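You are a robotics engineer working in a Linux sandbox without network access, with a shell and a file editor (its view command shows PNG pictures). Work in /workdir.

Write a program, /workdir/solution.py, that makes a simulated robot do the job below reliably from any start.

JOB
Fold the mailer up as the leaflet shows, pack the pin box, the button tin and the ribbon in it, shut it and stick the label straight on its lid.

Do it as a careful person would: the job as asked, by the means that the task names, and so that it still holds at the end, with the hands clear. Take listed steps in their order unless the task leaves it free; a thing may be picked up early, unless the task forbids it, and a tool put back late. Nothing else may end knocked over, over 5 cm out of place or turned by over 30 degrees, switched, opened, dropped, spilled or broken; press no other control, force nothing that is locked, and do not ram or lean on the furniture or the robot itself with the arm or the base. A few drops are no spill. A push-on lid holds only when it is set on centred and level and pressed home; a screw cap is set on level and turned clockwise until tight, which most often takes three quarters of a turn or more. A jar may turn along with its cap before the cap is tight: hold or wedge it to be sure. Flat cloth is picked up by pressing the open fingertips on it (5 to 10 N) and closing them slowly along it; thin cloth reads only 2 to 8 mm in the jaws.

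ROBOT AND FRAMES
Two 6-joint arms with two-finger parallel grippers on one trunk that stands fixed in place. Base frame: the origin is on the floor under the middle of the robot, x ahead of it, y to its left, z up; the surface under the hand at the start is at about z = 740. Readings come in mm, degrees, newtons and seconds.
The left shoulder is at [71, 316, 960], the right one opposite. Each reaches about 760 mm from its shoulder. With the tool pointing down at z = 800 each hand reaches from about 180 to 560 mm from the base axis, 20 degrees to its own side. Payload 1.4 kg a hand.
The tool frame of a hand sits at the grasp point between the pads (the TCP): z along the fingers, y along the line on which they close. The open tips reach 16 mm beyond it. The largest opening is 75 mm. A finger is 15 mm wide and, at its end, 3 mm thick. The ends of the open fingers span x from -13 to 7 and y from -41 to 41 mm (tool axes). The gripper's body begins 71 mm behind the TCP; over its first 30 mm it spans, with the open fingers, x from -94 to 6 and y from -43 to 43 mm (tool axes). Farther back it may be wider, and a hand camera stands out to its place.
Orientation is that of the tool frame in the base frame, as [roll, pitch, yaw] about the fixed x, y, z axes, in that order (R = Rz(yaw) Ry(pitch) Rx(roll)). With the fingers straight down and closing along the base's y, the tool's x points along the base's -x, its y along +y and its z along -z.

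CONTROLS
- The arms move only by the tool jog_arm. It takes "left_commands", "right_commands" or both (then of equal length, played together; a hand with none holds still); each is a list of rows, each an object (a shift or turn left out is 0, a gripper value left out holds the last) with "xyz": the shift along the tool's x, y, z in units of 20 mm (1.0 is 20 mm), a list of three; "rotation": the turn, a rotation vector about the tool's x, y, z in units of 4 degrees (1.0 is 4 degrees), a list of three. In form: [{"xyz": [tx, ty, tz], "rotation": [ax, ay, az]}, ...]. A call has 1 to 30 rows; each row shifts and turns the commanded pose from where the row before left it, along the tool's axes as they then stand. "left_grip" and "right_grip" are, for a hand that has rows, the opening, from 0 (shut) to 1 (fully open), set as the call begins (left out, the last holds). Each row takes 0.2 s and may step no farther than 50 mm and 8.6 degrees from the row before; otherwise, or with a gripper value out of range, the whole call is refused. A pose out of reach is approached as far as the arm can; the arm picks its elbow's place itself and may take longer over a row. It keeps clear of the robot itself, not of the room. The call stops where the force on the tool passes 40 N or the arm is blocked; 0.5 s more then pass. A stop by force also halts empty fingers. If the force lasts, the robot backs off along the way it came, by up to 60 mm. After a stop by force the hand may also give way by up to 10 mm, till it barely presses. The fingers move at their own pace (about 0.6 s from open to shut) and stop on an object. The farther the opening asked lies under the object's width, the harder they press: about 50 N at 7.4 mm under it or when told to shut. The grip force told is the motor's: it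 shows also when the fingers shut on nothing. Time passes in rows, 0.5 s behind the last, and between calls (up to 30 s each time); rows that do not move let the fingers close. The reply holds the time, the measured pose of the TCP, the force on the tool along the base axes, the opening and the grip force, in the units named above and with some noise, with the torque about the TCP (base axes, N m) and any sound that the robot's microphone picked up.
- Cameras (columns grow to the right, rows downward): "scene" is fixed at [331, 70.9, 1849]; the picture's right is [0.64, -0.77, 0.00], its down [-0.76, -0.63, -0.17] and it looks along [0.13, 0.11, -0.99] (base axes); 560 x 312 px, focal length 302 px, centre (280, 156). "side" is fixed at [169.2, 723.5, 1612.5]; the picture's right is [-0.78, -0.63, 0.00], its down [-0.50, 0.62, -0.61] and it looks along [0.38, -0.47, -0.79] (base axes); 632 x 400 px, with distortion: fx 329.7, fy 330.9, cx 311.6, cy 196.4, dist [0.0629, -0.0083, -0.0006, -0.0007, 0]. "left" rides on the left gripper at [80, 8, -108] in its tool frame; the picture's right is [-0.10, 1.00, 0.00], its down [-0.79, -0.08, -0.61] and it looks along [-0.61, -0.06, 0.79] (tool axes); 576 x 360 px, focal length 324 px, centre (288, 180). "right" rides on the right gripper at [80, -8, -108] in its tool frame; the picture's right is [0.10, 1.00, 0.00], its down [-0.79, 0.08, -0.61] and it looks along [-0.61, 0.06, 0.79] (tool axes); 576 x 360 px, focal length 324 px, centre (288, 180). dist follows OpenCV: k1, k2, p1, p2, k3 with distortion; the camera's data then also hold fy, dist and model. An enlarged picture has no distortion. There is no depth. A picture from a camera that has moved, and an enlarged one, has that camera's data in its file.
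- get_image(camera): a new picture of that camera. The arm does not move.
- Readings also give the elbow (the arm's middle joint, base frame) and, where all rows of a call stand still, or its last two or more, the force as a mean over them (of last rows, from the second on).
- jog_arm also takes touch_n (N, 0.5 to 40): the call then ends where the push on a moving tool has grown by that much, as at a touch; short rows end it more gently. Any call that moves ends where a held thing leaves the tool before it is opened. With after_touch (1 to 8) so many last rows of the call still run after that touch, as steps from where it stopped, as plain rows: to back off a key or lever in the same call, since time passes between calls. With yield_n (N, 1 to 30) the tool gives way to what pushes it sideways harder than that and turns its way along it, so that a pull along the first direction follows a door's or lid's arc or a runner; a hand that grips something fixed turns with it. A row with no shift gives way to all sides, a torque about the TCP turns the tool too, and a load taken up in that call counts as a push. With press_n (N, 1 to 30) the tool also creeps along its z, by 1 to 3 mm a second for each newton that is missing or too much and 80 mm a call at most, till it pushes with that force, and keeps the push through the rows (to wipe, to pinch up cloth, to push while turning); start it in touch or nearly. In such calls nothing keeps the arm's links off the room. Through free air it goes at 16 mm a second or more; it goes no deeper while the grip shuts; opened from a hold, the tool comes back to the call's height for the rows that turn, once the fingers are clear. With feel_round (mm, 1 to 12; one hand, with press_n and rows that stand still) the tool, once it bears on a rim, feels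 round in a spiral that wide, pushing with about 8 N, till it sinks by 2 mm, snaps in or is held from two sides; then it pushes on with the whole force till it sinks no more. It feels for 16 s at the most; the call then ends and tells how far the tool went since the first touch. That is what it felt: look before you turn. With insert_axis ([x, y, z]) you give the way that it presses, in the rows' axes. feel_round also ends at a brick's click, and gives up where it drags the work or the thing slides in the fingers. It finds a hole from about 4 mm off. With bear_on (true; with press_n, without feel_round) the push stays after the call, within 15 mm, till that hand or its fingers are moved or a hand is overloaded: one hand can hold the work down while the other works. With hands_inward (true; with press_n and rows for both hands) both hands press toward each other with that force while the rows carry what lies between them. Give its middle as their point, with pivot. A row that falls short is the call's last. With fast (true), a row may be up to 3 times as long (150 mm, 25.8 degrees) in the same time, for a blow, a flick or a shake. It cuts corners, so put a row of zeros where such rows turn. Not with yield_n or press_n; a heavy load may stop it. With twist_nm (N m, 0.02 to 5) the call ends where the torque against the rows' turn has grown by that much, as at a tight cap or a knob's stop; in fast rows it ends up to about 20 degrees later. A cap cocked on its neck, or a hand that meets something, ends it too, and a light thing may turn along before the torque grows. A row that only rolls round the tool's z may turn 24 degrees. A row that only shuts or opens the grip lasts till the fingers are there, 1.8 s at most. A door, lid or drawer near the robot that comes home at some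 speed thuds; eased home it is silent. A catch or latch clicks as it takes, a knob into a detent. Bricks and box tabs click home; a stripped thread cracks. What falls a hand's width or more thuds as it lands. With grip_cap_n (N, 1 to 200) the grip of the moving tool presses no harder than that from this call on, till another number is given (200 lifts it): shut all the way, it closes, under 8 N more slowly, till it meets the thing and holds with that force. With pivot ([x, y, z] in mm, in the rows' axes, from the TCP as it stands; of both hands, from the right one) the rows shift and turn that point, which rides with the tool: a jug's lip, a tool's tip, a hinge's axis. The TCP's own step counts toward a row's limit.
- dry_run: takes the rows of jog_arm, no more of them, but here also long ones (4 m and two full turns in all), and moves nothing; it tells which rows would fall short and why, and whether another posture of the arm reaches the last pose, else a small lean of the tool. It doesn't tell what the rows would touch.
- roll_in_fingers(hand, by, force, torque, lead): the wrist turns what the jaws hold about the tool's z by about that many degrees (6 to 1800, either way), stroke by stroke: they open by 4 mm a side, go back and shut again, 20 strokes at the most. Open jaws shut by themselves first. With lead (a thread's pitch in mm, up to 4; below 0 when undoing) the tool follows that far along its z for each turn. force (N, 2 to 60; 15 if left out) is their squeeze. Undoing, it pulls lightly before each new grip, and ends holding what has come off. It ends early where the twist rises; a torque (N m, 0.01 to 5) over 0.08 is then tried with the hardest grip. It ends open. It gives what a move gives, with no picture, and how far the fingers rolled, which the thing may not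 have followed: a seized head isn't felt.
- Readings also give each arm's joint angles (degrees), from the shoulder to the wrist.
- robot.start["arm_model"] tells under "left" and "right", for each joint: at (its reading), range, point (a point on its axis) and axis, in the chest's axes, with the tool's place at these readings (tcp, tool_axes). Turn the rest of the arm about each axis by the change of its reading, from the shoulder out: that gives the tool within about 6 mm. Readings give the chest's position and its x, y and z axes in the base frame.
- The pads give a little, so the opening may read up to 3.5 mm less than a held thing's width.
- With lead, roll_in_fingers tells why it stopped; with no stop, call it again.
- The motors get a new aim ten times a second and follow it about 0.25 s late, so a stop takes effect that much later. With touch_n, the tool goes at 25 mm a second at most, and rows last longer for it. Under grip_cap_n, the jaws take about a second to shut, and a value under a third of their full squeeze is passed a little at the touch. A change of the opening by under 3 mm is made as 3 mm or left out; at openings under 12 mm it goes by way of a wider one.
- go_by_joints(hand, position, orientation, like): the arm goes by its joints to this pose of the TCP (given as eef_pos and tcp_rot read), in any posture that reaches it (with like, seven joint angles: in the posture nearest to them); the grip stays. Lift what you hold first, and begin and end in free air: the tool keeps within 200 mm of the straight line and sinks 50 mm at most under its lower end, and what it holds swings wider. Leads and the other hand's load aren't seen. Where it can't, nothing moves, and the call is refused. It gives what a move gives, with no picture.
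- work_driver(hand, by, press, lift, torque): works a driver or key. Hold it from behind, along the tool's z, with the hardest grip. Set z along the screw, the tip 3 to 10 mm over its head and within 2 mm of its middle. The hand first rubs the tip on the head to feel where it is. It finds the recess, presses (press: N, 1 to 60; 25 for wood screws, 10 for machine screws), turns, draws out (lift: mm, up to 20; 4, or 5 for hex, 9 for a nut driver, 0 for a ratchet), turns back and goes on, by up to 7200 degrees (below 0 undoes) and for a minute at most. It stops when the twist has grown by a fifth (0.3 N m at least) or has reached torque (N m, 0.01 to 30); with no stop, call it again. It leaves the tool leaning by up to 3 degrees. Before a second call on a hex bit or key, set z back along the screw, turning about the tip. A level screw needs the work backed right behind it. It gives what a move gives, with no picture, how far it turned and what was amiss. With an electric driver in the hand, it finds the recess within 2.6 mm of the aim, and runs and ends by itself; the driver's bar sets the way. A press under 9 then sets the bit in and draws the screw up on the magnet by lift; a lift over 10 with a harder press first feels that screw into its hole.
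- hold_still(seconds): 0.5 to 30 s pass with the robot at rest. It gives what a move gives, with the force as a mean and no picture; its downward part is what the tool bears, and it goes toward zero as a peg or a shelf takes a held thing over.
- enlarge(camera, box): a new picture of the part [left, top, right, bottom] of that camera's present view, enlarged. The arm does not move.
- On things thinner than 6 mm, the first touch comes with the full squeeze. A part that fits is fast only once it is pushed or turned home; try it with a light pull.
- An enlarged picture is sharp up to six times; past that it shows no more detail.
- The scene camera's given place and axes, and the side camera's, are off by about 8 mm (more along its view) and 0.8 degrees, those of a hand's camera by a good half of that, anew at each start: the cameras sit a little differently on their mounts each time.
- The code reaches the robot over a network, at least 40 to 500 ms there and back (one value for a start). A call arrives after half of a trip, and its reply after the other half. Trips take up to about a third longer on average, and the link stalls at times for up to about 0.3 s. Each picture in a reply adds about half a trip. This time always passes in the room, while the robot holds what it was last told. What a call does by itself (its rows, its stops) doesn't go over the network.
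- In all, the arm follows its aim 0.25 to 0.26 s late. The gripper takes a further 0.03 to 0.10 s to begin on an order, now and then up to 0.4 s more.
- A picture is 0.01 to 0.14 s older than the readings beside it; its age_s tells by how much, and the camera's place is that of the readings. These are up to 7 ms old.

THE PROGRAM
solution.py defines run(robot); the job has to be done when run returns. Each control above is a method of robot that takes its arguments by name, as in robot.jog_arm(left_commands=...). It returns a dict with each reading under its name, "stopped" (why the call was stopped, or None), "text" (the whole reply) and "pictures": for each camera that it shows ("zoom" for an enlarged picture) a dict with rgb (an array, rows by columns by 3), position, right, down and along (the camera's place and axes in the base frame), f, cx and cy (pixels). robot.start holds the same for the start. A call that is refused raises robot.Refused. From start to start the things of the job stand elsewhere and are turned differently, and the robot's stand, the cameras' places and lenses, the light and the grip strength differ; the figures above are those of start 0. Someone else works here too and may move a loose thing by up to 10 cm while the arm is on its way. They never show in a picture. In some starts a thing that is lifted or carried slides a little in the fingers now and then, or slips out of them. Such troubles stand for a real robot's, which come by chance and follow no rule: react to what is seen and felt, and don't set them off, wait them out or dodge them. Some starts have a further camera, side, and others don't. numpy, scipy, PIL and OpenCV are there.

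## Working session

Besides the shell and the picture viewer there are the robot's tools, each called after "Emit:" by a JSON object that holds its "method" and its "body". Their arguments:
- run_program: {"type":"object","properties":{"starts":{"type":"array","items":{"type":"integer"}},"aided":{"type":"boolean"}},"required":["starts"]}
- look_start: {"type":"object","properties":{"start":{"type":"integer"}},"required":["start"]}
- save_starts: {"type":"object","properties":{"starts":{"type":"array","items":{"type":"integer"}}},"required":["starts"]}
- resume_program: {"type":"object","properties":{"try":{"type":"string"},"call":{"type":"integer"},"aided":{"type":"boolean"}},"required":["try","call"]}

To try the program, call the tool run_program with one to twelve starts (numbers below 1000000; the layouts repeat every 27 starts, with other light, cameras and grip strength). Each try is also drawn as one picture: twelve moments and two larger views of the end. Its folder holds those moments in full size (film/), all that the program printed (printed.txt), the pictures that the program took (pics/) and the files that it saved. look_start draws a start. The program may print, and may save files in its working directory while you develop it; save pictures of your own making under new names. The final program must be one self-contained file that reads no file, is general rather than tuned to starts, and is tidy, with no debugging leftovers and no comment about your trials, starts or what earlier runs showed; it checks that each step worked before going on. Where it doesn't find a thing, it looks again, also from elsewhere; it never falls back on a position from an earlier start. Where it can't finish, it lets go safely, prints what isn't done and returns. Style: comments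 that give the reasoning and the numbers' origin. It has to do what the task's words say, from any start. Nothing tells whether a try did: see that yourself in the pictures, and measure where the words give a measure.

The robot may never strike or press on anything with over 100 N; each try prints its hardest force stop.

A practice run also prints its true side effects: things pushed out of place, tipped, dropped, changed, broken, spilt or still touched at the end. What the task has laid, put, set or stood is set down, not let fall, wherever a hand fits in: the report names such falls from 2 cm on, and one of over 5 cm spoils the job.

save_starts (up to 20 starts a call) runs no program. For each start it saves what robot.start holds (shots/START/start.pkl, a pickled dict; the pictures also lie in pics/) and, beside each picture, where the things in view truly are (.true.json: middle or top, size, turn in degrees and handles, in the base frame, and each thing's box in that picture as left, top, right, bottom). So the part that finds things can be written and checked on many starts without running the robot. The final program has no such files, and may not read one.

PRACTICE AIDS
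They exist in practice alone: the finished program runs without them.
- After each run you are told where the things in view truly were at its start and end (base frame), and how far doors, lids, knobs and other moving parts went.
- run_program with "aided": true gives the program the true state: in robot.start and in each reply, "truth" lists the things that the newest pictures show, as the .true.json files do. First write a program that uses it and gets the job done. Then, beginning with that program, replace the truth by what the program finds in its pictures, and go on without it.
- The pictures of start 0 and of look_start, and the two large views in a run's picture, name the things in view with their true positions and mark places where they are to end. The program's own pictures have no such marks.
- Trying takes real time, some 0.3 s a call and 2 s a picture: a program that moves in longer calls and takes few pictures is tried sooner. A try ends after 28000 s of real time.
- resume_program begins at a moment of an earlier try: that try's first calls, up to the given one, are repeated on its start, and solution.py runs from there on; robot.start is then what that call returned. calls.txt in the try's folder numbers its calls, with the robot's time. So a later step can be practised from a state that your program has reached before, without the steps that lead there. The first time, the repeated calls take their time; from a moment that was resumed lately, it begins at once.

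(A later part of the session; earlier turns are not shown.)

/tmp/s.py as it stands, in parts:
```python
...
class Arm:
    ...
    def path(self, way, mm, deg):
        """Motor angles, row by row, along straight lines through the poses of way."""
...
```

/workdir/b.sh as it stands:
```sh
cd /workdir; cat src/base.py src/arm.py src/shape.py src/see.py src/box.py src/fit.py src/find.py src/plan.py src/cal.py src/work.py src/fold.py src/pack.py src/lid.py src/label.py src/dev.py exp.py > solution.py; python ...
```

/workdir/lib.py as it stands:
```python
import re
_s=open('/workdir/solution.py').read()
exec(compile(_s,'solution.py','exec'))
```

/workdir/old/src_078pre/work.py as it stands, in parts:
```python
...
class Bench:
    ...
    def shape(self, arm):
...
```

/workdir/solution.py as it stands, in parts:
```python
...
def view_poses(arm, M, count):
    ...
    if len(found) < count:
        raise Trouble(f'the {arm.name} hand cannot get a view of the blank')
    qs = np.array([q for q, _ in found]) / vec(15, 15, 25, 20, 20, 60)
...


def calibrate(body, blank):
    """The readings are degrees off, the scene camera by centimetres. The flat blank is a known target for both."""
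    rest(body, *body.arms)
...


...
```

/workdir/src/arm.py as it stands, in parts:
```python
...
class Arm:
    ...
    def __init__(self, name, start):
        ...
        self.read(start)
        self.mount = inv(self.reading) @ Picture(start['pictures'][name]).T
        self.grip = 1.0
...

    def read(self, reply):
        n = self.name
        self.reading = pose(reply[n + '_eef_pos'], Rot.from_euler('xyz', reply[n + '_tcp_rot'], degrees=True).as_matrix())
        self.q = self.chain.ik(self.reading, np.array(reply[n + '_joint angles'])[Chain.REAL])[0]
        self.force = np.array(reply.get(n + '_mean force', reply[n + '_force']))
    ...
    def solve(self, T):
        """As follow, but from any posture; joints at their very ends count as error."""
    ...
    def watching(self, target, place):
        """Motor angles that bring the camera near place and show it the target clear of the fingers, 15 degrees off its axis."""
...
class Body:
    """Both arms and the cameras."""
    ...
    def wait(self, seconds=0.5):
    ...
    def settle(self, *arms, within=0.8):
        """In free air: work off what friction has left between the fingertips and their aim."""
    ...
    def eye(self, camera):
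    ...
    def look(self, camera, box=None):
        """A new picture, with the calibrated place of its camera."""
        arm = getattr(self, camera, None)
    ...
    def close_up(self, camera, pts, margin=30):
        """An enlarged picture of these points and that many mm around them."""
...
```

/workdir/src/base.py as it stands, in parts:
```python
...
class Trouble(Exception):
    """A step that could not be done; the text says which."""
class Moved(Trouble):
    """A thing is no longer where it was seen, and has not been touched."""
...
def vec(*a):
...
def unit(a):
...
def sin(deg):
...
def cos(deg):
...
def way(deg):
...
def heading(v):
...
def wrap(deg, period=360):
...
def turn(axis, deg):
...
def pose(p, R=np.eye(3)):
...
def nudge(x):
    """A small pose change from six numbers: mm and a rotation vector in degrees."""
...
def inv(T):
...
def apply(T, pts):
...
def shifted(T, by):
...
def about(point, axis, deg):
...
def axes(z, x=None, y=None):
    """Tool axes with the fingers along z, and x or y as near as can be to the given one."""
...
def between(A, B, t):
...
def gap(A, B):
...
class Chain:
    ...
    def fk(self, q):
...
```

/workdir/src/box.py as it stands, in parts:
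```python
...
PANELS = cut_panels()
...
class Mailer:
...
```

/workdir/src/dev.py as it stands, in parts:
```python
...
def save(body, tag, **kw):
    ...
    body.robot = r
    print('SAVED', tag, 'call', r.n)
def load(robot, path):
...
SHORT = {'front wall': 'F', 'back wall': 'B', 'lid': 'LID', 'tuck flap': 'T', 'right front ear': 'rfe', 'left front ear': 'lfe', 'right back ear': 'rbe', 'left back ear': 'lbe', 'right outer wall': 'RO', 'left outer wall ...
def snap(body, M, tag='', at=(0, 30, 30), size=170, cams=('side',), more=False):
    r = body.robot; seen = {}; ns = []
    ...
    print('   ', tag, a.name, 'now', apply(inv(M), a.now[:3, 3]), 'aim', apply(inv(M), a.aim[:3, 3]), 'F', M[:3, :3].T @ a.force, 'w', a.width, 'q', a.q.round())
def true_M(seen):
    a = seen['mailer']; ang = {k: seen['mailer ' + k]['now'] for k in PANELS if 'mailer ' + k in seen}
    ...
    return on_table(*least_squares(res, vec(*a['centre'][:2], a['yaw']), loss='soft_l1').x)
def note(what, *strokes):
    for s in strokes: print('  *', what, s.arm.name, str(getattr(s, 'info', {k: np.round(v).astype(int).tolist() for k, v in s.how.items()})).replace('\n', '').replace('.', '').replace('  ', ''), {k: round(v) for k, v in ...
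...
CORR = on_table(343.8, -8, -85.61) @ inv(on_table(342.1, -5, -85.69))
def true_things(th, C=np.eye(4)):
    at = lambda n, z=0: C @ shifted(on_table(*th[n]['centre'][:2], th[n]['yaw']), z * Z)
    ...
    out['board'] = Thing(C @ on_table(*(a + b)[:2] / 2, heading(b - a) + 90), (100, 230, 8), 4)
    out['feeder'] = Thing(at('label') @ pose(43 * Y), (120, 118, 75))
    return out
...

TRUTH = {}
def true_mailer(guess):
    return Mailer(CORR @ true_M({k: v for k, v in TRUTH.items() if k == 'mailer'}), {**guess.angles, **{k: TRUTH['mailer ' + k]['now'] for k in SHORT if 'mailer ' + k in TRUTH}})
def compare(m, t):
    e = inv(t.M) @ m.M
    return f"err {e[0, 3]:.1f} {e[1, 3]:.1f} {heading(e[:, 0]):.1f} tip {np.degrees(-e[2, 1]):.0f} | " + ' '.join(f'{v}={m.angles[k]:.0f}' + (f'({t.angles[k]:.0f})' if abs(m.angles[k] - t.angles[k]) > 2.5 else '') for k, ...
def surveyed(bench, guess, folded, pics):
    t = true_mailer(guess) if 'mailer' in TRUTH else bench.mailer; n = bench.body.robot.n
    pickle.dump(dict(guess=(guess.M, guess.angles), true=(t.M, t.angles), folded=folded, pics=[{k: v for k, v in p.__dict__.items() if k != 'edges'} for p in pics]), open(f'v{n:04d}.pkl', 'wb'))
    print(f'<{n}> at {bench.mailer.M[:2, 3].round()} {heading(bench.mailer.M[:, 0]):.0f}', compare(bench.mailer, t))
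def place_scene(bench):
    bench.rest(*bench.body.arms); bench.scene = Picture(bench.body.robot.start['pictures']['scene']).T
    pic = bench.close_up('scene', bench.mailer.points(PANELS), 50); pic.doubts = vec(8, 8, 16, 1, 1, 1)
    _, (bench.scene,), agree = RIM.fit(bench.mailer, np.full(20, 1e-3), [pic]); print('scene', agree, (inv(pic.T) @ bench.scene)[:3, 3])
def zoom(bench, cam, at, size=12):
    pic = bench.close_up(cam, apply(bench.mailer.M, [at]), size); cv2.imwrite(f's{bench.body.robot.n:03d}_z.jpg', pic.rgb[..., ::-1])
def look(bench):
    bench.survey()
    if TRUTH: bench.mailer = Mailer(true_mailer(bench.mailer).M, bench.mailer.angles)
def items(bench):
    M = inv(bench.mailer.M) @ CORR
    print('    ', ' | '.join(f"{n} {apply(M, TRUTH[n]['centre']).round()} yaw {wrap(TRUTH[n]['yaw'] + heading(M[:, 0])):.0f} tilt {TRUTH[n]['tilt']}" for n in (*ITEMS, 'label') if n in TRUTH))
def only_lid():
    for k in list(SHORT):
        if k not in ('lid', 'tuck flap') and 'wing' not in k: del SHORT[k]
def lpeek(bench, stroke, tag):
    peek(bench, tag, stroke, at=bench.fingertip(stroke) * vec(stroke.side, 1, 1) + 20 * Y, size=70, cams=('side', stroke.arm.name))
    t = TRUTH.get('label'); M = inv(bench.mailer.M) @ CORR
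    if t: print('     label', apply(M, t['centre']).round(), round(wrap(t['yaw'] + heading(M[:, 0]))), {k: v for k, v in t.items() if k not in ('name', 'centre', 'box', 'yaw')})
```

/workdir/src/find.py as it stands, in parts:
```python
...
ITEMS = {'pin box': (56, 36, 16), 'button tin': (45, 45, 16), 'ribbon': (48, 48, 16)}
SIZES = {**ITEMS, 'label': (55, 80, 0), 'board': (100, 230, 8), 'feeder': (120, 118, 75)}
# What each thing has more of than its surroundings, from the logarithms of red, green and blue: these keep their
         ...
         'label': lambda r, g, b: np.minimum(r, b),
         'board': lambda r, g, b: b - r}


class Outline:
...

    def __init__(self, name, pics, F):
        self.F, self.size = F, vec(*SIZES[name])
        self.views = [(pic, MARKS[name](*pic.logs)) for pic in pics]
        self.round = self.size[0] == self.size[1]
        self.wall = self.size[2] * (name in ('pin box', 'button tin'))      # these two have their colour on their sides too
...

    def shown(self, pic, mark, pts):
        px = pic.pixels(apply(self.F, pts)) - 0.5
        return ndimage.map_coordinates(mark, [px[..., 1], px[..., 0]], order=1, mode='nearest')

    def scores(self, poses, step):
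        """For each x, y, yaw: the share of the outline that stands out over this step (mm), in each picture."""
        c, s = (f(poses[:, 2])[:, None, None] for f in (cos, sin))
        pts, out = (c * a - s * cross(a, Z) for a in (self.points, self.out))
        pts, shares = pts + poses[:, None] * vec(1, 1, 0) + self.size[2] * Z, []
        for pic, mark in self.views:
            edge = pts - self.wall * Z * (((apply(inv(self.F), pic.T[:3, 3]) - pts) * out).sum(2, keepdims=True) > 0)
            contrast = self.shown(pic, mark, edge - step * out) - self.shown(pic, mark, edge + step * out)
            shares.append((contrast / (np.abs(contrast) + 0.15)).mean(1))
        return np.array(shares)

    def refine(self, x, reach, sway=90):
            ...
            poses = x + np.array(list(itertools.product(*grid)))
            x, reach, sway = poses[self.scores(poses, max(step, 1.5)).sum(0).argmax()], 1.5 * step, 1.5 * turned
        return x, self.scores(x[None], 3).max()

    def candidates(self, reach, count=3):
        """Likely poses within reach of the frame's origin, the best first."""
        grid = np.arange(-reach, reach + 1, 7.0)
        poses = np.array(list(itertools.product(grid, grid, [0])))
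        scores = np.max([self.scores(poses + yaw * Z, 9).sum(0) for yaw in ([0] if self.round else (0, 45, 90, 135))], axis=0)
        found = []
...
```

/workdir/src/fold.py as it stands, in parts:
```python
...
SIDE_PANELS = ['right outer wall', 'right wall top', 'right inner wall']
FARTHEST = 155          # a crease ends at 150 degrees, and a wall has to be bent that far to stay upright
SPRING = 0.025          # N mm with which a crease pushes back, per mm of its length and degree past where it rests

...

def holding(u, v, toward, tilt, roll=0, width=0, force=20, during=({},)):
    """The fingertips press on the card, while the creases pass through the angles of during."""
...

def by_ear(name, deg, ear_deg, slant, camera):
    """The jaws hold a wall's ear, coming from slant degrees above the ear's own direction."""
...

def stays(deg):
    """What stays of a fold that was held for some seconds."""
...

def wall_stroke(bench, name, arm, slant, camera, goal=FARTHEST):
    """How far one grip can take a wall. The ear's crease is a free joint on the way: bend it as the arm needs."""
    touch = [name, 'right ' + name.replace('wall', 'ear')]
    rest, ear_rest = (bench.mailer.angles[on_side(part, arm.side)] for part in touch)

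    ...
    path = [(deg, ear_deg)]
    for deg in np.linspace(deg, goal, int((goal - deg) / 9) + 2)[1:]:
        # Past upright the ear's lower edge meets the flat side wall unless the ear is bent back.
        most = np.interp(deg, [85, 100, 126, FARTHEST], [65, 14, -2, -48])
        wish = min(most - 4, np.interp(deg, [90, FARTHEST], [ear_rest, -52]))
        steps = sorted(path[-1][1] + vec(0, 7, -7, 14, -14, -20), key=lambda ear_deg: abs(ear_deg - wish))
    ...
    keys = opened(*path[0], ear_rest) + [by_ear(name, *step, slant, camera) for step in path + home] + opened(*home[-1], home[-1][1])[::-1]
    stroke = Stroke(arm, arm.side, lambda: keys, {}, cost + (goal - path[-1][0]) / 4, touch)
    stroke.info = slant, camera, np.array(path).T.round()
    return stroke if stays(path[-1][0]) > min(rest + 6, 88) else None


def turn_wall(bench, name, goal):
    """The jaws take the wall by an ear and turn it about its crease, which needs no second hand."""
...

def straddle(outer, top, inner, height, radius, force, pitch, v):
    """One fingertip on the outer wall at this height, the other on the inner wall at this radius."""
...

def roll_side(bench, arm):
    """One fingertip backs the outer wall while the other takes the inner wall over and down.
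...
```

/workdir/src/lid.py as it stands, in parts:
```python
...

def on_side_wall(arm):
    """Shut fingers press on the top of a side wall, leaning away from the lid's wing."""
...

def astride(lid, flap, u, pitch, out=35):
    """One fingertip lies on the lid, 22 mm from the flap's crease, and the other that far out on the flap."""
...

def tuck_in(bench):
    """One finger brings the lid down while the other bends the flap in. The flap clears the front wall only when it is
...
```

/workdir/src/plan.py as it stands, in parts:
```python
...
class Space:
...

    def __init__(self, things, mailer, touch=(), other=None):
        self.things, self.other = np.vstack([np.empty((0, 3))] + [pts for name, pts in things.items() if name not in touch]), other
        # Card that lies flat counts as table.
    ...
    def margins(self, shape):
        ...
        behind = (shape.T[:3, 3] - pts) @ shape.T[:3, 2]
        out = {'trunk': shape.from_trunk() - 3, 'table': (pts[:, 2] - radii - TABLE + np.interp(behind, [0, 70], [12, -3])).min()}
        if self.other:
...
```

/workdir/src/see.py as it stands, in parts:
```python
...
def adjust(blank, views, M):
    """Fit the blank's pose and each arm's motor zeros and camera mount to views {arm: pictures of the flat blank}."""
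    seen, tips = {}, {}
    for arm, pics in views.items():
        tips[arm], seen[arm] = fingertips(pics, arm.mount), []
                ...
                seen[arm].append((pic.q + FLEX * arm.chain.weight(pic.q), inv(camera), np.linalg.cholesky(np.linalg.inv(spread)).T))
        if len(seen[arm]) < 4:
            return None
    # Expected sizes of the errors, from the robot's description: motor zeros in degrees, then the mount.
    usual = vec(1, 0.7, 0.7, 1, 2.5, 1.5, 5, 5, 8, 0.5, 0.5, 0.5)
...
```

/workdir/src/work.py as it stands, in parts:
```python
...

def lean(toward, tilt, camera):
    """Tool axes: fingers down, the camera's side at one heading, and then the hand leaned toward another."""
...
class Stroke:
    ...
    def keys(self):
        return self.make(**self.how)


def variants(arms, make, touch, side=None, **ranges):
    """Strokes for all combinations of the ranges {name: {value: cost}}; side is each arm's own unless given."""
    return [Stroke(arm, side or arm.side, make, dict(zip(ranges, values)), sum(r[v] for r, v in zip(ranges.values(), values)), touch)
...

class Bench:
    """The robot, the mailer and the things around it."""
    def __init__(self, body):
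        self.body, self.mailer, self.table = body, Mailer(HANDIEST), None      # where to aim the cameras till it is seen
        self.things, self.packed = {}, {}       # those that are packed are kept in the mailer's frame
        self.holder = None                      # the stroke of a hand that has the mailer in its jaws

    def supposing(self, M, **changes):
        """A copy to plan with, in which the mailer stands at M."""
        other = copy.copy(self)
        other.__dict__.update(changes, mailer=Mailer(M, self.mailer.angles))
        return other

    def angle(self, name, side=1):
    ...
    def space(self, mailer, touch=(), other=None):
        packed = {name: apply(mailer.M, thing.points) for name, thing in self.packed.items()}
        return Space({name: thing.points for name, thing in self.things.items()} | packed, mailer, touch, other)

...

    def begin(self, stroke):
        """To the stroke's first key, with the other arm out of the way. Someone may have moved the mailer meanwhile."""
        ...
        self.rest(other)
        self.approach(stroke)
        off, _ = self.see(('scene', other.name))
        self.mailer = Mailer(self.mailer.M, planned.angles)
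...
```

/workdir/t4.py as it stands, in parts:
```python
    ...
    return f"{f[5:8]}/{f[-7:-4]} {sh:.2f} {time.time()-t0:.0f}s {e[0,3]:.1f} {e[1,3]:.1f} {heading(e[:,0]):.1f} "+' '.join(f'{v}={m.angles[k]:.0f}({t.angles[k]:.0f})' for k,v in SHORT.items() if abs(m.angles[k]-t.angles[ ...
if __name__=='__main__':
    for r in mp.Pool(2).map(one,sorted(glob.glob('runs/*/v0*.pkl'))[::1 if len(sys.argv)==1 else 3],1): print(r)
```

```bash
cd /workdir && python3 - <<'E'
s=open('src/work.py').read()
s=s.replace('''    def supposing(self, M, **changes):
        """A copy to plan with, in which the mailer stands at M."""
        other = copy.copy(self)
        other.__dict__.update(changes, mailer=Mailer(M, self.mailer.angles))
        return other
''','''    def supposing(self, M=None, angles=None, **changes):
        """A copy to plan with, in which the mailer stands at M or has these angles."""
        other = copy.copy(self)
        other.__dict__.update(changes, mailer=Mailer(self.mailer.M if M is None else M, self.mailer.angles).folded(angles))
        return other
''')
open('src/work.py','w').write(s)
E
cat > src/move.py <<'E'


# ---------------------------------------------------------------------------------------------- holding and moving the mailer

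LID_TOP = 62.0          # height of the shut lid
EFFORT = 5              # by how much a plan's score has to gain for a move of the mailer to be worth it


def by_front_wall(bench, arm, D=None):
    """The jaws take the front wall from above, stand it upright and press the mailer down by it, or take it along by D."""
    wall, rest = PANELS['front wall'], bench.angle('front wall')

    def make(u, tilt):
        def at(deg, width, force=0):
            point = apply(about(wall.hinge, wall.axis, deg), (u, -88, CARD / 2))
            return Key(point, turn(wall.axis, deg - 90) @ lean(0, tilt, 0), width, push=-force * Z, angles={'front wall': deg})
        keys = [at(rest, 36).back(55), at(rest, 36), at(rest, CARD), at(90, CARD, 9 if D is None else 1)]
        return keys if D is None else keys + along(keys[3], D) + [key.moved(0, carried=D) for key in keys[1::-1]]

    return variants([arm], make, ['front wall'], u=around(55, 10, 3, 1), tilt=around(42, 8, 4, 0, 2 if D is None else 0.5))


def along(key, D):
    return [key.moved(0, carried=between(np.eye(4), D, t)) for t in np.linspace(0, 1, 4)]


def by_pressing(bench, D, places, height):
    """Two fingertips press on level card and take it along by D: they grip it twice as well as the table does."""
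    def make(u, toward, tilt):
        R = lean(toward, tilt, toward)
        down = Key((u, -8, height + 6 * abs(R[2, 0])), R, 56)
        keys = [down.back(45).moved(10 * Z), down.moved(8 * Z), down, down.moved(0, push=-10 * Z)]
        shift = apply(D, down.point) - down.point
        dragging = down.moved(0, push=keys[3].push + 4.5 * shift / max(np.linalg.norm(shift), 10))
        return keys + along(dragging, D) + [key.moved(0, carried=D) for key in keys[::-3]]

    headings = {base + off: abs(off) / 10 for base in (0, 180) for off in (0, -20, 20, -40, 40)}
    return variants(bench.body.arms, make, ['lid'] * (height > CARD), side=1, u=dict.fromkeys(places, 0), toward=headings, tilt=around(0, 15, 1, 2))


def move_toward(bench, goal):
    """One leg of the way; pressing fingertips slip by a fifth of it, and must stay on their panel."""
    M, shut = bench.mailer.M, bench.angle('lid') > 80
    walled = bench.angle('front wall') > 50 and not shut
    most = 1 / max(1, *np.divide(gap(M, goal), (220, 45) if walled else (110, 35)))
    for share in (most, 0.6 * most, 0.3 * most):
        D = inv(M) @ between(M, goal, share)
        if walled:
            _, *strokes = bench.plan([stroke for arm in bench.body.arms for stroke in by_front_wall(bench, arm, D)])
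        else:
            _, *strokes = bench.plan(by_pressing(bench, D, (0,), LID_TOP) if shut else by_pressing(bench, D, (124, -124), CARD))
        for stroke in strokes:
            note(f'move {goal[:2, 3].round()} {heading(goal[:, 0]):.0f} x{share:.1f}', stroke) #dev
            if walled:
                with bench.gripped(stroke):
                    bench.go(stroke, *stroke.keys[4:8], squeeze=CARD)
            else:
                with bench.pressed(stroke):
                    bench.go(stroke, *stroke.keys[4:9], mm=12, deg=5)
                    bench.mailer = bench.mailer.carried(D)
                bench.mailer = Mailer(between(M, goal, 0.85 * share), bench.mailer.angles)
            return
    raise Trouble('no hand has room to move the mailer')


def likely_places(bench, strokes):
    """Poses that the mailer can be slid to, first those that promise room for strokes like these (planned at HANDIEST)."""
    M, things = bench.mailer.M, cKDTree(np.vstack([thing.points for thing in bench.things.values()]))
    card = apply(inv(M), bench.mailer.points(PANELS))
    feet = cv2.convexHull(np.float32(card[(card[:, 2] < 25) & (card[:, 1] > -90), :2]))[:, 0]
    parts = [np.c_[shape.points()] for stroke in strokes for shape in stroke.shapes]
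    hands = np.unique(12 * np.round(np.vstack(parts + [np.r_[HANDIEST[:3, 3], 0]]) / 12), axis=0)
    hands = hands[hands[:, 2] - hands[:, 3] < TABLE + 110]

    def room(pts, radii=0):
        return (np.minimum(things.query(pts, distance_upper_bound=80)[0], 80) - radii).min()

    def awkward(T):
        off = np.r_[T[:2, 3] - HANDIEST[:2, 3], heading(T[:, 0]) + 90] / (45, 170, 22)
        spare = room(apply(T @ inv(HANDIEST), hands[:, :3]), hands[:, 3]) - 15
        return off @ off + np.dot(gap(M, T), (1 / 100, 1 / 35)) + min(0.3 * crowding(spare), 9)

    grid = [on_table(*x) for x in itertools.product(range(305, 486, 30), range(-280, 321, 40), range(-135, -44, 15))]
    tightest = min(18, room(apply(M, card)) - 2)
    for T in sorted(grid, key=awkward):
        if (room(apply(T, card)) > 22 and all(room(apply(between(M, T, t), card)) > tightest for t in np.arange(0.1, 1, 0.1))
                and all(cv2.pointPolygonTest(bench.table, tuple(apply(T, (*foot, 0))[:2]), False) > 0 for foot in feet)):
            yield T


def make_room(bench, plan):
    """The strokes of plan(bench). The mailer is moved first if they would have much more room elsewhere."""
    here = plan(bench)
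    free = plan(bench.supposing(HANDIEST, things={})) if here[0] > EFFORT else here
    for _ in range(2):
        if here[0] < free[0] + EFFORT:
            break
        best = here[0] - EFFORT, None
        for n, T in zip(range(24), likely_places(bench, free[1:])):
            best = best_of([best, (plan(bench.supposing(T))[0], T)])
            if best[0] < free[0] + 1.5 + 0.7 * n:
                break
        print(f'  here {here[0]:.1f} free {free[0]:.1f} best {best[0]:.1f} after', n) #dev
        if best[1] is None:
            break
        for _ in range(4):
            move_toward(bench, best[1])
            bench.survey()
            far, turned = gap(bench.mailer.M, best[1])
            if far < 25 and turned < 7:
                break
        here = plan(bench)
        if here[0] < best[0] + EFFORT:
            break
    if here is NO_PLAN:
        raise Trouble('the hands have no room for it')
    note(f'{here[0]:.1f}', *here[1:]) #dev
    return here[1:]


class Step:
    """One thing to achieve: plan finds its strokes, do makes them, and done judges by what was seen afterwards."""
    tries = 4
    needs = ()          # steps that have to hold first
    loose = ()          # creases that may have any angle afterwards
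    others = ()         # how several creases lie if it fails

    def __init__(self, bench, what):
        self.bench, self.what, self.made = bench, what, 0

    def attempt(self):
        self.do(*make_room(self.bench, self.plan))

    def achieve(self):
        why, self.made = 'it did not stay', 0
        for _ in range(self.tries + 3):
            if self.done() or self.made >= self.tries:
                break
            for step in self.needs:
                step.achieve()
            announce(self) #dev
            try:
                self.attempt()
                self.made += 1
            except Trouble as trouble:
                print('  TROUBLE', trouble) #dev
                why, self.made = trouble, self.made + (not isinstance(trouble, Moved))
                self.bench.back_off()
            self.bench.survey(self.loose, self.others)
        if not self.done():
            raise Trouble(f'could not {self.what} ({why})')
E
python3 - <<'E'
old=open('/workdir/src/fold.py').read()
def part(a,b): return old[old.index(a):old.index(b)]
new=old[:old.index('def holding(')]+part('def stays(','def wall_stroke(')+'''class LiftEdge(Step):
    """Lift the edge of a small flat panel off the table, where nothing can get under it; on any one of the sides.

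    One fingertip presses on the card behind the crease and the other stands on the table at the edge. The jaws close,
    but not so far that the first could slide over the crease, and the hand tips about it. A third of that stays."""

    def __init__(self, bench, name, v, sides):
        super().__init__(bench, 'lift the ' + on_side(name, sides[0]))
        self.name, self.v, self.sides, self.loose = name, v, sides, [on_side(name, side) for side in sides]
        self.edge = PANELS[name].shape[:, 0].max()
        self.length = self.edge - PANELS[name].at
        self.span = min(self.length + 10, 64)

    def done(self):
        return any(lifted(self.bench, self.name, side) for side in self.sides)

    def plan(self, bench):
        def make(deg, tilt):
            R = turn(Y, 3) @ lean(-90, tilt, -90)
            pivot, inner = vec(self.edge - self.span, self.v, CARD + 6 * sin(abs(tilt))), finger_toward(R, -X)
            down = Key(pivot - 7 * X, R, self.span + 11, inner)
            tipped = [Key(pivot - 2 * X, turn(Y, -a) @ R, self.span, inner, -20 * Z, {self.name: a}) for a in np.linspace(0, deg, 4)]
            return [down.moved(45 * Z), down.moved(5 * Z), down.moved(0, push=-3 * Z)] + tipped + [tipped[-1].back(25).moved(25 * Z, width=75)]

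        ranges = dict(deg=around(60 if self.length < 50 else 50, 7, 3, 0, 2), tilt=around(0, 8, 1, 3, 1.5))
        return bench.plan([stroke for side in self.sides for stroke in variants(bench.body.arms, make, [self.name], side, **ranges)])

    def do(self, stroke):
        bench, (_, near, down, *tipped, away) = self.bench, stroke.keys
        bench.begin(stroke)
        bench.poise(stroke, near)
        bench.go(stroke, down, mm=2)
        bench.go(stroke, *[tipped[0].moved(0, push=down.push)] * 2, grip_cap_n=13)
        bench.go(stroke, tipped[0])
        bench.go(stroke, tipped[0], *tipped, deg=12, mm=40, squeeze=self.span - self.length + 5, fast=True)
        peek(bench, 'tipped', stroke, down.finger) #dev
        bench.go(stroke, tipped[-1].moved(0, width=75, push=0 * Z), away, grip_cap_n=200)
        bench.expect({self.name: 20}, stroke.side)


def lifted(bench, name, side):
    """Is the panel's free edge high enough for a fingertip to get under it?"""
    name = on_side(name, side)
    edge = PANELS[name].shape[side * PANELS[name].shape[:, 0] > np.abs(PANELS[name].shape[:, 0]).max() - 1].mean(0)
    return apply(bench.mailer.frames[name], edge)[2] > TABLE + 10


'''+part('def by_ear(','def stays(')+part('def wall_stroke(','def turn_wall(')+'''class FoldWall(Step):
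    """The jaws take a wall by an ear and turn it about its crease, which needs no second hand, but several grips."""
    tries = 7

    def __init__(self, bench, name, wish, enough):
        super().__init__(bench, 'fold up the ' + name)
        self.name, self.ear, self.wish, self.enough = name, 'right ' + name.replace('wall', 'ear'), wish, enough
        self.needs = [LiftEdge(bench, self.ear, 75 * PANELS[name].out[1], (1, -1))]
        self.loose = [name, self.ear, on_side(self.ear, -1), 'back wall', 'lid']

    def done(self):
        return self.bench.angle(self.name) >= max(self.enough, self.wish - 2 * max(0, self.made - 1))

    def plan(self, bench):
        arms = [arm for arm in bench.body.arms if lifted(bench, self.ear, arm.side)]
        return bench.plan(filter(None, [wall_stroke(bench, self.name, arm, slant, camera) for arm in arms for slant in range(0, 66, 8) for camera in (1, -1)]))

    def do(self, stroke):
        bench, keys = self.bench, stroke.keys
        top = int(np.argmax([key.angles[self.name] for key in keys]))
        bench.begin(stroke)
        bench.poise(stroke, keys[1])
        bench.pinch(stroke, keys[2].moved(0, push=-Z))
        bench.go(stroke, *keys[2:top + 1], squeeze=CARD)
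        bench.body.wait(SETTING)
        peek(bench, 'held', stroke) #dev
        bench.go(stroke, *keys[top:-2], squeeze=CARD)
        bench.go(stroke, keys[-2], *keys[-2:])
        bench.expect({**keys[-1].angles, self.name: min(90, stays(keys[top].angles[self.name]))}, stroke.side)


def lid_frame(lid, flap=0, wall=90):
    """The tuck flap's frame; with the flap straight, that is the lid's too."""
    return functools.reduce(np.dot, [about(PANELS[name].hinge, PANELS[name].axis, deg) for name, deg in (('back wall', wall), ('lid', lid), ('tuck flap', flap))])


def by_flap(u, v, slant, lid, flap, wall=90):
    """The jaws hold the flap from its free edge, slanting to their own side, their tips at u, v of the flat blank."""
    F = lid_frame(lid, flap, wall)
    return Key(apply(F, (u, v, CARD / 2)), F[:3, :3] @ axes(-way(90 - slant), way(-slant)), CARD, angles={'back wall': wall, 'lid': lid, 'tuck flap': flap})


def by_lid(bench, arm, lid, force):
    """The jaws reach over the straight flap down to the lid, hold that at this angle and press the mailer down by it."""
    def make(u, slant):
        shut = by_flap(u, 195, slant, rest, 0, wall)
        opened = shut.moved(0, width=40)
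        return [opened.back(85), opened, shut, by_flap(u, 195, slant, lid, 0).moved(0, push=-force * Z)]

    rest, wall = bench.angle('lid'), bench.angle('back wall')
    return variants([arm], make, ['lid', 'tuck flap'], u=around(55, 10, 2, 1), slant=around(25, 10, 2, 1))


class FoldEar(Step):
    """Shut fingers sweep an ear in. The other hand holds the ear's wall, which the least outward force would unfold."""
    MOST = 140

    def __init__(self, bench, arm, name):
        super().__init__(bench, 'fold in the ' + on_side(name, arm.side))
        self.arm, self.name, self.wall = arm, name, PANELS[name].parent
        self.loose = [on_side(name, arm.side), self.wall]

    def done(self):
        return self.bench.angle(self.name, self.arm.side) > 80 - 3 * self.made

    def plan(self, bench):
        front, held = self.wall == 'front wall', bench.supposing(angles={self.wall: 90})
        crease = Crease(held.mailer, self.name, self.arm.side, -59 if front else 59)

        def make(toward, tilt):
            R = lean(toward, tilt, toward - 90)
            behind = crease.key(crease.rest, 36, R).moved(-14 * crease.outward(crease.rest + 90))
            sweep = [crease.key(deg, 37, R, lean_on=-np.interp(deg, [90, 125], [0, 0.4])) for deg in np.linspace(crease.rest, self.MOST, 7)]
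            sweep = [key.moved(0, push=0.85 * key.push - 0.45 * np.linalg.norm(key.push) * Z) for key in sweep]
            home = [crease.key(deg, radius, R).moved(0, push=0 * Z, angles={self.name: max(deg, 85)}) for deg, radius in ((120, 37), (90, 38), (60, 43))]
            return [behind.moved(40 * X + 20 * Z), behind] + sweep + home + [home[-1].back(50)]

        strokes = variants([self.arm], make, [self.name], toward=around(-5 if front else -20, 8, 2, 1), tilt=around(56, 6, 2, 0))
        return held.plan_pair(strokes, lambda arm: by_front_wall(bench, arm) if front else by_lid(bench, arm, bench.angle('lid'), 5))

    def do(self, stroke, holder):
        bench, keys = self.bench, stroke.keys
        with bench.gripped(holder):
            bench.approach(stroke)
            bench.poise(stroke, keys[1])
            bench.go(stroke, *keys[2:9], mm=10)
            bench.body.wait(SETTING)
            peek(bench, f'{keys[8].point} {keys[8].push}', stroke) #dev
            bench.go(stroke, *keys[9:], mm=10)
            bench.expect({self.name: 85}, stroke.side)


class RaiseSide(Step):
    """Shut fingers lift the inner wall's edge, slide on to the outer wall and push that upright."""

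    def __init__(self, bench, arm):
        super().__init__(bench, f'raise the {arm.name} side')
        self.arm, self.loose = arm, [on_side(name, arm.side) for name in SIDE_PANELS[::2]]
        self.needs = [LiftEdge(bench, SIDE_PANELS[2], -28, [arm.side])]

    def done(self):
        return self.bench.angle(SIDE_PANELS[0], self.arm.side) > 38

    def plan(self, bench):
        crease = Crease(bench.mailer, SIDE_PANELS[0], self.arm.side, 0)

        def make(toward, tilt, roll):
            R = lean(toward, tilt, toward + roll)
            keys = [Key((u, 0, z), R, 0) for u, z in ((245, 55), (232, 5), (198, 5), (188, 30), (155, 40))]
            keys += [crease.key(deg, 42, R) for deg in (65, 80, 90)]
            return keys + [Key((u, 0, z), R, 0, angles={SIDE_PANELS[0]: 50}) for u, z in ((150, 45), (190, 90))]

        strokes = variants([self.arm], make, SIDE_PANELS, toward=around(0, 15, 2, 2), tilt=around(55, 6, 2, 0), roll=around(-90, 30, 0, 2))
        return bench.supposing(angles={'front wall': 90}).plan_pair(strokes, functools.partial(by_front_wall, bench))

    def do(self, stroke, holder):
        bench, keys = self.bench, stroke.keys
        with bench.gripped(holder):
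            bench.approach(stroke)
            bench.poise(stroke, keys[1])
            bench.go(stroke, *keys[2:8], mm=10)
            bench.body.wait(4)
            peek(bench, f'{keys[7].point}', stroke) #dev
            bench.go(stroke, *keys[8:])
            bench.expect(keys[-1].angles, stroke.side)


'''+part('def straddle(','def roll_side(')+'''class RollSide(Step):
    """One fingertip backs the outer wall while the other takes the inner wall over and down.

    That leaves the tab above its slot, as the narrow wall top bends less than the inner wall. So the palm presses on
    the wall top, and the hand twists till the inner fingertip has the tab home; shut jaws would hold it back."""
    SPRUNG = dict(zip(SIDE_PANELS, (52, 36, 66)))       # what stays if the tab does not catch

    def __init__(self, bench, arm):
        super().__init__(bench, f'roll the {arm.name} inner wall over')
        self.arm, self.needs = arm, [RaiseSide(bench, arm)]
        self.others = [{on_side(name, arm.side): deg for name, deg in angles.items()} for angles in (LATCHED, self.SPRUNG)]

    def done(self):
        outer, top, inner = (self.bench.angle(name, self.arm.side) for name in SIDE_PANELS)
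        return outer > 80 and top + inner > 160

    @staticmethod
    def pressing(twist, force, lift=0, width=15):
        T = about(vec(89.5, 0, 65), Y, -twist) @ pose(vec(89.5, 25, 12 + lift), lean(-90, 44, -90))
        return Key(T[:3, 3], T[:3, :3], width, push=-force * Z, angles=LATCHED).moved(0, behind=PALM)

    def plan(self, bench):
        def make(pitch, v):
            keys = [straddle(*step, pitch, v) for step in (
                (80, 10, 40, 48, 40, 0), (83, 30, 60, 48, 40, 2), (85, 45, 75, 46, 40, 2), (86, 55, 90, 33, 40, 3), (88, 65, 100, 22, 42, 3))]
            pressed = [self.pressing(7, 16), self.pressing(0, 0, 10, 40), self.pressing(0, 0, 70, 40)]
            return [keys[0].moved(by * X, angles={}) for by in (110, 60)] + keys + pressed

        strokes = variants([self.arm], make, list(LATCHED)[:5], pitch=around(42, 6, 4, 0), v=around(15, 8, 3, 0))
        return bench.supposing(angles={'front wall': 90}).plan_pair(strokes, functools.partial(by_front_wall, bench))

    def latch(self, stroke):
        """True once the tab is heard to click."""
        bench, pressing = self.bench, self.pressing
        for force in (15, 18, 20):
            bench.go(stroke, *[pressing(0, 0, 8)] * 3)
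            bench.go(stroke, pressing(-3, 4), *[pressing(-3, 10)] * 3, *[pressing(0, force)] * 5, mm=3)
            for twist in (6, 12, 16, 16, 8, 18):
                if 'click' not in bench.body.heard:
                    bench.go(stroke, *[pressing(twist, force)] * 4, deg=2)
            peek(bench, f'{force}', stroke) #dev
            bench.go(stroke, pressing(4, 0), pressing(0, 0, 4))
            if 'click' in bench.body.heard:
                return True
        return False

    def do(self, stroke, holder):
        bench, (*rolling, _, opened, away) = self.bench, stroke.keys
        with bench.gripped(holder):
            bench.approach(stroke)
            bench.body.heard = ''
            for key in rolling[2:]:
                bench.go(stroke, key, mm=8)
            latched = self.latch(stroke)
            bench.go(stroke, opened, opened, away)
            bench.expect(LATCHED if latched else self.SPRUNG, stroke.side)
            if latched:     # the front wall now stays upright
                holder.keys = by_front_wall(bench, holder.arm)[0].make(**holder.how)
'''
new=new.replace('''FARTHEST = 155          # a crease ends at 150 degrees, and a wall has to be bent that far to stay upright
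''','''FARTHEST = 160          # a wall stays upright only if bent to its crease's end at 150 degrees; the hand leads by 10
SETTING = 6             # seconds till a fold has set as far as it will
''')
new=new.replace('camera, goal=FARTHEST):','camera):').replace('[85, 100, 126, FARTHEST]','[85, 100, 126, 155]').replace('[90, FARTHEST]','[90, 155]')
new=new.replace('np.linspace(deg, goal, int((goal - deg) / 9) + 2)','np.linspace(deg, FARTHEST, int((FARTHEST - deg) / 9) + 2)').replace('(goal - path[-1][0]) / 4','(FARTHEST - path[-1][0]) / 4')
new=new.replace("    stroke.info = slant, camera, np.array(path).T.round()\n","    stroke.info = slant, camera, np.array(path)[[0, -1]].T.round() #dev\n")
new=new.replace("rest, ear_rest = (bench.mailer.angles[on_side(part, arm.side)] for part in touch)","rest, ear_rest = (bench.angle(part, arm.side) for part in touch)")
open('/workdir/src/fold.py','w').write(new)
E
sed -n 1,60p src/fold.py | head -20
```

```text
# ---------------------------------------------------------------------------------------------- folding

SIDE_PANELS = ['right outer wall', 'right wall top', 'right inner wall']
FARTHEST = 160          # a wall stays upright only if bent to its crease's end at 150 degrees; the hand leads by 10
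SETTING = 6             # seconds till a fold has set as far as it will
SPRING = 0.025          # N mm with which a crease pushes back, per mm of its length and degree past where it rests


def finger_toward(R, direction):
    return int(np.sign(R[:, 1] @ direction))


class Crease:
    """A panel's crease in a stroke's frame, at the place `along` it (u or v of the flat blank).

    A finger that comes from the side reaches `depth` mm past the panel's side edge."""

    def __init__(self, mailer, name, side, along, depth=0):
```

```bash
cd /workdir && python3 - <<'E'
def sub(f,*pairs):
    s=open(f).read()
    for a,b in zip(pairs[::2],pairs[1::2]):
        assert a in s,(f,a)
        s=s.replace(a,b)
    open(f,'w').write(s)
open('ed.py','w').write('''def sub(f,*pairs):
    f='/workdir/src/'+f+'.py' if '.' not in f else f
    s=open(f).read()
    for a,b in zip(pairs[::2],pairs[1::2]):
        assert s.count(a)==1,(f,a,s.count(a))
        s=s.replace(a,b)
    open(f,'w').write(s)
''')
sub('src/work.py','''        return self.make(**self.how)
''','''        return self.make(**self.how)

    def revise(self, **how):
        self.keys = self.make(**self.how | how)
''','''        self.things, self.packed = {}, {} ''','''        self.ground = TABLE + 90                # the hands stay above this till the things on the table have been found
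        self.things, self.packed = {}, {} ''','| packed, mailer, touch, other)','| packed, mailer, self.ground, touch, other)',
'''    def begin(self, stroke):''','''    def viewpoints(self):
        """Names of cameras to try, one after the other, with the arms parked elsewhere in between."""
        yield 'scene'
        for aside, ahead in ((330, 330), (170, 0), (560, 450)):
            for arm in self.body.arms:
                self.travel(arm, arm.watching(vec(480, -ahead * arm.side, TABLE), vec(170, -aside * arm.side, 1110)), 75)
            yield from ('scene', 'left', 'right')

    def standing(self, name, T):
        """The pose T, at the height of what the thing would lie on there."""
        def over(F, size):
            return (np.abs(apply(inv(F), T[:3, 3])[:2]) < vec(*size[:2]) / 2).all()
        on_board = 'board' in self.things and over(self.things['board'].T, SIZES['board'])
        height = SIZES['feeder'][2] if name == 'label' else CARD if over(self.mailer.M, (186, 98)) else SIZES['board'][2] * on_board
        return shifted(on_table(*T[:2, 3], heading(T[:, 0])), height * Z)

    def inspect(self, name, camera, T, reach=14, sway=90):
        """The thing's pose if a close-up shows it near T and in T's plane, else None."""
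        outline = Outline(name, self.body.close_up(camera, T[None, :3, 3], max(SIZES[name]) / 2 + reach + 15), T)
        x, score = outline.refine(np.zeros(3), reach, sway)
        inspected(self, name, camera, outline, x, score) #dev
        return outline.placed(x) if score > CLEARLY else None

    def find(self, name, likely=None):
        """A thing's pose: where it is likely to be, or else anywhere on the table."""
        def places(camera):
            if likely is not None:
                yield likely
            whole = Outline(name, self.body.look(camera), self.standing(name, on_table(520, 0, 0)))
            yield from map(whole.placed, whole.candidates(350, 750))

        for camera in self.viewpoints():
            for T in places(camera):
                T = self.inspect(name, camera, self.standing(name, T))
                if T is not None:
                    return T
        raise Trouble(f'the {name} is nowhere to be seen')

    def begin(self, stroke):''')
sub('src/plan.py','def __init__(self, things, mailer, touch=(), other=None):','def __init__(self, things, mailer, ground, touch, other):',
'self.things, self.other = np.vstack([np.empty((0, 3))] + [pts for name, pts in things.items() if name not in touch]), other',
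'self.ground, self.other = ground, other\n        self.things = np.vstack([np.empty((0, 3))] + [pts for name, pts in things.items() if name not in touch])',
'radii - TABLE + np','radii - self.ground + np')
sub('src/move.py',"wall, rest = PANELS['front wall'], bench.angle('front wall')\n\n    def make(u, tilt):","wall = PANELS['front wall']\n\n    def make(u, tilt, rest=bench.angle('front wall')):")
sub('src/fold.py',"holder.keys = by_front_wall(bench, holder.arm)[0].make(**holder.how)","holder.revise(rest=90)")
sub('src/find.py','''    def __init__(self, name, pics, F):
        self.F, self.size = F, vec(*SIZES[name])
        self.views = [(pic, MARKS[name](*pic.logs)) for pic in pics]
''','''    def __init__(self, name, pic, F):
        self.pic, self.F, self.size, self.mark = pic, F, vec(*SIZES[name]), MARKS[name](*pic.logs)
''','''    def shown(self, pic, mark, pts):
        px = pic.pixels(apply(self.F, pts)) - 0.5
        return ndimage.map_coordinates(mark,''','''    def shown(self, pts):
        px = self.pic.pixels(apply(self.F, pts)) - 0.5
        return ndimage.map_coordinates(self.mark,''',' over this step (mm), in each picture.',' over this step (mm).',
'''        pts, shares = pts + poses[:, None] * vec(1, 1, 0) + self.size[2] * Z, []
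        for pic, mark in self.views:
            edge = pts - self.wall * Z * (((apply(inv(self.F), pic.T[:3, 3]) - pts) * out).sum(2, keepdims=True) > 0)
            contrast = self.shown(pic, mark, edge - step * out) - self.shown(pic, mark, edge + step * out)
            shares.append((contrast / (np.abs(contrast) + 0.15)).mean(1))
        return np.array(shares)
''','''        pts = pts + poses[:, None] * vec(1, 1, 0) + self.size[2] * Z
        pts -= self.wall * Z * (((apply(inv(self.F), self.pic.T[:3, 3]) - pts) * out).sum(2, keepdims=True) > 0)
        contrast = self.shown(pts - step * out) - self.shown(pts + step * out)
        return (contrast / (np.abs(contrast) + 0.15)).mean(1)
''','max(step, 1.5)).sum(0).argmax()','max(step, 1.5)).argmax()','self.scores(x[None], 3).max()','self.scores(x[None], 3)[0]',
'''    def candidates(self, reach, count=3):
        """Likely poses within reach of the frame's origin, the best first."""
        grid = np.arange(-reach, reach + 1, 7.0)
        poses = np.array(list(itertools.product(grid, grid, [0])))
        scores = np.max([self.scores(poses + yaw * Z, 9).sum(0) for''','''    def candidates(self, *reach, count=3):
        """Likely poses within reach (along x and y) of the frame's origin, the best first."""
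        poses = np.array(list(itertools.product(*[np.arange(-far, far + 1, 7.0) for far in reach], [0])))
        scores = np.max([self.scores(poses + yaw * Z, 9) for''',
'''lambda r, g, b: b - r}
''','''lambda r, g, b: b - r}
CLEARLY = 0.5           # in a close-up, this share of its outline stands out if the thing is there
''')
E
cat > src/cal.py <<'E'


# ---------------------------------------------------------------------------------------------- getting ready

def view_postures(bench, arm, count=9):
    """Postures in which the hand's camera shows much of the blank's outline, with the joints as unlike as can be."""
    rng, found, M, space = np.random.default_rng(0), [], bench.mailer.M, bench.space(bench.mailer)
    for _ in range(5000):
        T = pose(apply(M, rng.uniform([-130, -110, 105], [130, 110, 180])), lean(*rng.uniform(0, [360, 48, 360])))
        eye, sight = apply(T, LENS), T[:3, :3] @ vec(-0.45, 0, 0.89)
        hit = apply(inv(M), eye + sight * (TABLE - eye[2]) / sight[2])
        if sight[2] < -0.6 and np.hypot(hit[0], hit[1] - 40) < 100 and eye[2] > TABLE + 215 and len(found) < 80:
            q, left = arm.solve(T)
            if left < 0.5 and arm.room(q) > 6 and min(space.margins(Shape(arm, q, 75)).values()) > 12:
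                found.append(q)
    if len(found) < count:
        raise Trouble(f'the {arm.name} hand cannot get a view of the blank')
    qs, chosen = np.array(found) / vec(15, 15, 25, 20, 20, 60), [0]
    while len(chosen) < count:
        chosen.append(np.argmax(np.linalg.norm(qs[:, None] - qs[chosen], axis=2).min(1)))
    return sorted((found[i] for i in chosen), key=lambda q: q[5])


def find_blank(bench, blank):
    """The flat blank, the table and the leaflet, as the scene camera has them."""
    for camera in bench.viewpoints():
        if camera == 'scene':
            pic = bench.body.look(camera)
            M, share = blank.find(pic)
            print('blank', share) #dev
            if share > 0.7:
                bench.table, foot = table_and_leaflet(pic, M)
                if foot is not None:
                    bench.things['leaflet'] = Thing(foot @ pose(10 * Y, turn(X, -25)), (520, 10, 330), 16)
                return M
    raise Trouble('the flat mailer is nowhere to be seen')


def calibrate(bench):
    """The readings are degrees off, the scene camera by centimetres. The flat blank is a known target for both."""
    body, blank = bench.body, Blank()
    for _ in range(3):
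        bench.rest(*body.arms)
        bench.mailer, views = Mailer(find_blank(bench, blank)), {arm: [] for arm in body.arms}
        for arm in body.arms:
            for q in view_postures(bench, arm):
                bench.travel(arm, q, 75)
                body.wait()
                views[arm].append(body.look(arm.name))
            bench.rest(arm)
        unmoved = np.dot(gap(bench.mailer.M, find_blank(bench, blank)), (1, 3)) < 8
        M, errors, misfit = adjust(blank, views, bench.mailer.M)
        print('calibrated', unmoved, M[:2, 3].round(1), round(heading(M[:, 0]), 1), round(misfit, 2), np.round(errors, 1).tolist()) #dev
        if unmoved and misfit < 3:
            break
    else:
        raise Trouble('the views of the flat mailer do not agree')
    for arm, e in zip(views, errors):
        arm.offset, arm.mount = e[:6], arm.mount @ nudge(e[6:])
    body.overhead, bench.mailer = M @ inv(bench.mailer.M) @ body.overhead, Mailer(M)
    pic = body.close_up('scene', bench.mailer.points(PANELS))
    pic.T, pic.doubts = Picture(body.robot.start['pictures']['scene']).T, vec(8, 8, 16, 1, 1, 1)
    _, _, (body.overhead,) = RIM.fit(bench.mailer, np.full(len(PANELS) + 3, 1e-3), [pic])
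    calibrated(bench, pic, _) #dev
    find_blank(bench, blank)


def find_label(bench, likely=None):
    """The label's pose, with y toward the end that is still on the dark feeder."""
    T = bench.find('label', likely)
    beside = Outline('label', bench.body.look('scene'), T).shown(np.array([[(x, s * y, 0) for x in (-45, 0, 45) for y in (50, 70)] for s in (1, -1)]))
    T = T @ pose(0 * Z, turn(Z, 180 * np.argmin(beside.mean(1))))
    bench.things['feeder'] = Thing(T @ pose(vec(0, 31, -SIZES['feeder'][2])), SIZES['feeder'])
    return T


def find_items(bench, **likely):
    """Each item, on the table or in the mailer."""
    known = {name: thing.T for name, thing in bench.things.items()} | {name: bench.mailer.M @ thing.T for name, thing in bench.packed.items()}
    for name, size in ITEMS.items():
        T = bench.find(name, (known | likely).get(name))
        bench.things.pop(name, None)
        bench.packed.pop(name, None)
        if np.isclose(T[2, 3], TABLE + CARD):
            bench.packed[name] = Thing(inv(bench.mailer.M) @ T, size, 3)
        else:
            bench.things[name] = Thing(T, size, 3)


def find_board(bench):
    """It lies under the row of items."""
    a, b = max(itertools.combinations([bench.things[name].T[:3, 3] for name in ITEMS], 2), key=lambda pair: np.linalg.norm(pair[0] - pair[1]))
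    outline = Outline('board', bench.body.look('scene'), on_table(*(a + b)[:2] / 2, heading(b - a) + 90))
    x, score = outline.refine(np.zeros(3), 50, 30)
    inspected(bench, 'board', 'scene', outline, x, score) #dev
    bench.things['board'] = Thing(outline.placed(x * (score > 0.3)), SIZES['board'], 4)


def get_ready(bench):
    calibrate(bench)
    find_label(bench)
    find_items(bench)
    find_board(bench)
    for name, size in ITEMS.items():
        bench.things[name] = Thing(bench.standing(name, bench.things[name].T), size, 3)
    bench.ground = TABLE
E
cat > src/pack.py <<'E'


# ---------------------------------------------------------------------------------------------- packing

# Side by side (u), with room for a fingertip between them and for the lid's wings at the ends.
SLOTS = {'pin box': 54, 'button tin': -51, 'ribbon': 4}
GENTLE = 9              # N; several times what these things weigh, and far from denting them


def clasp(foot, toward, tilt, width, roll=0):
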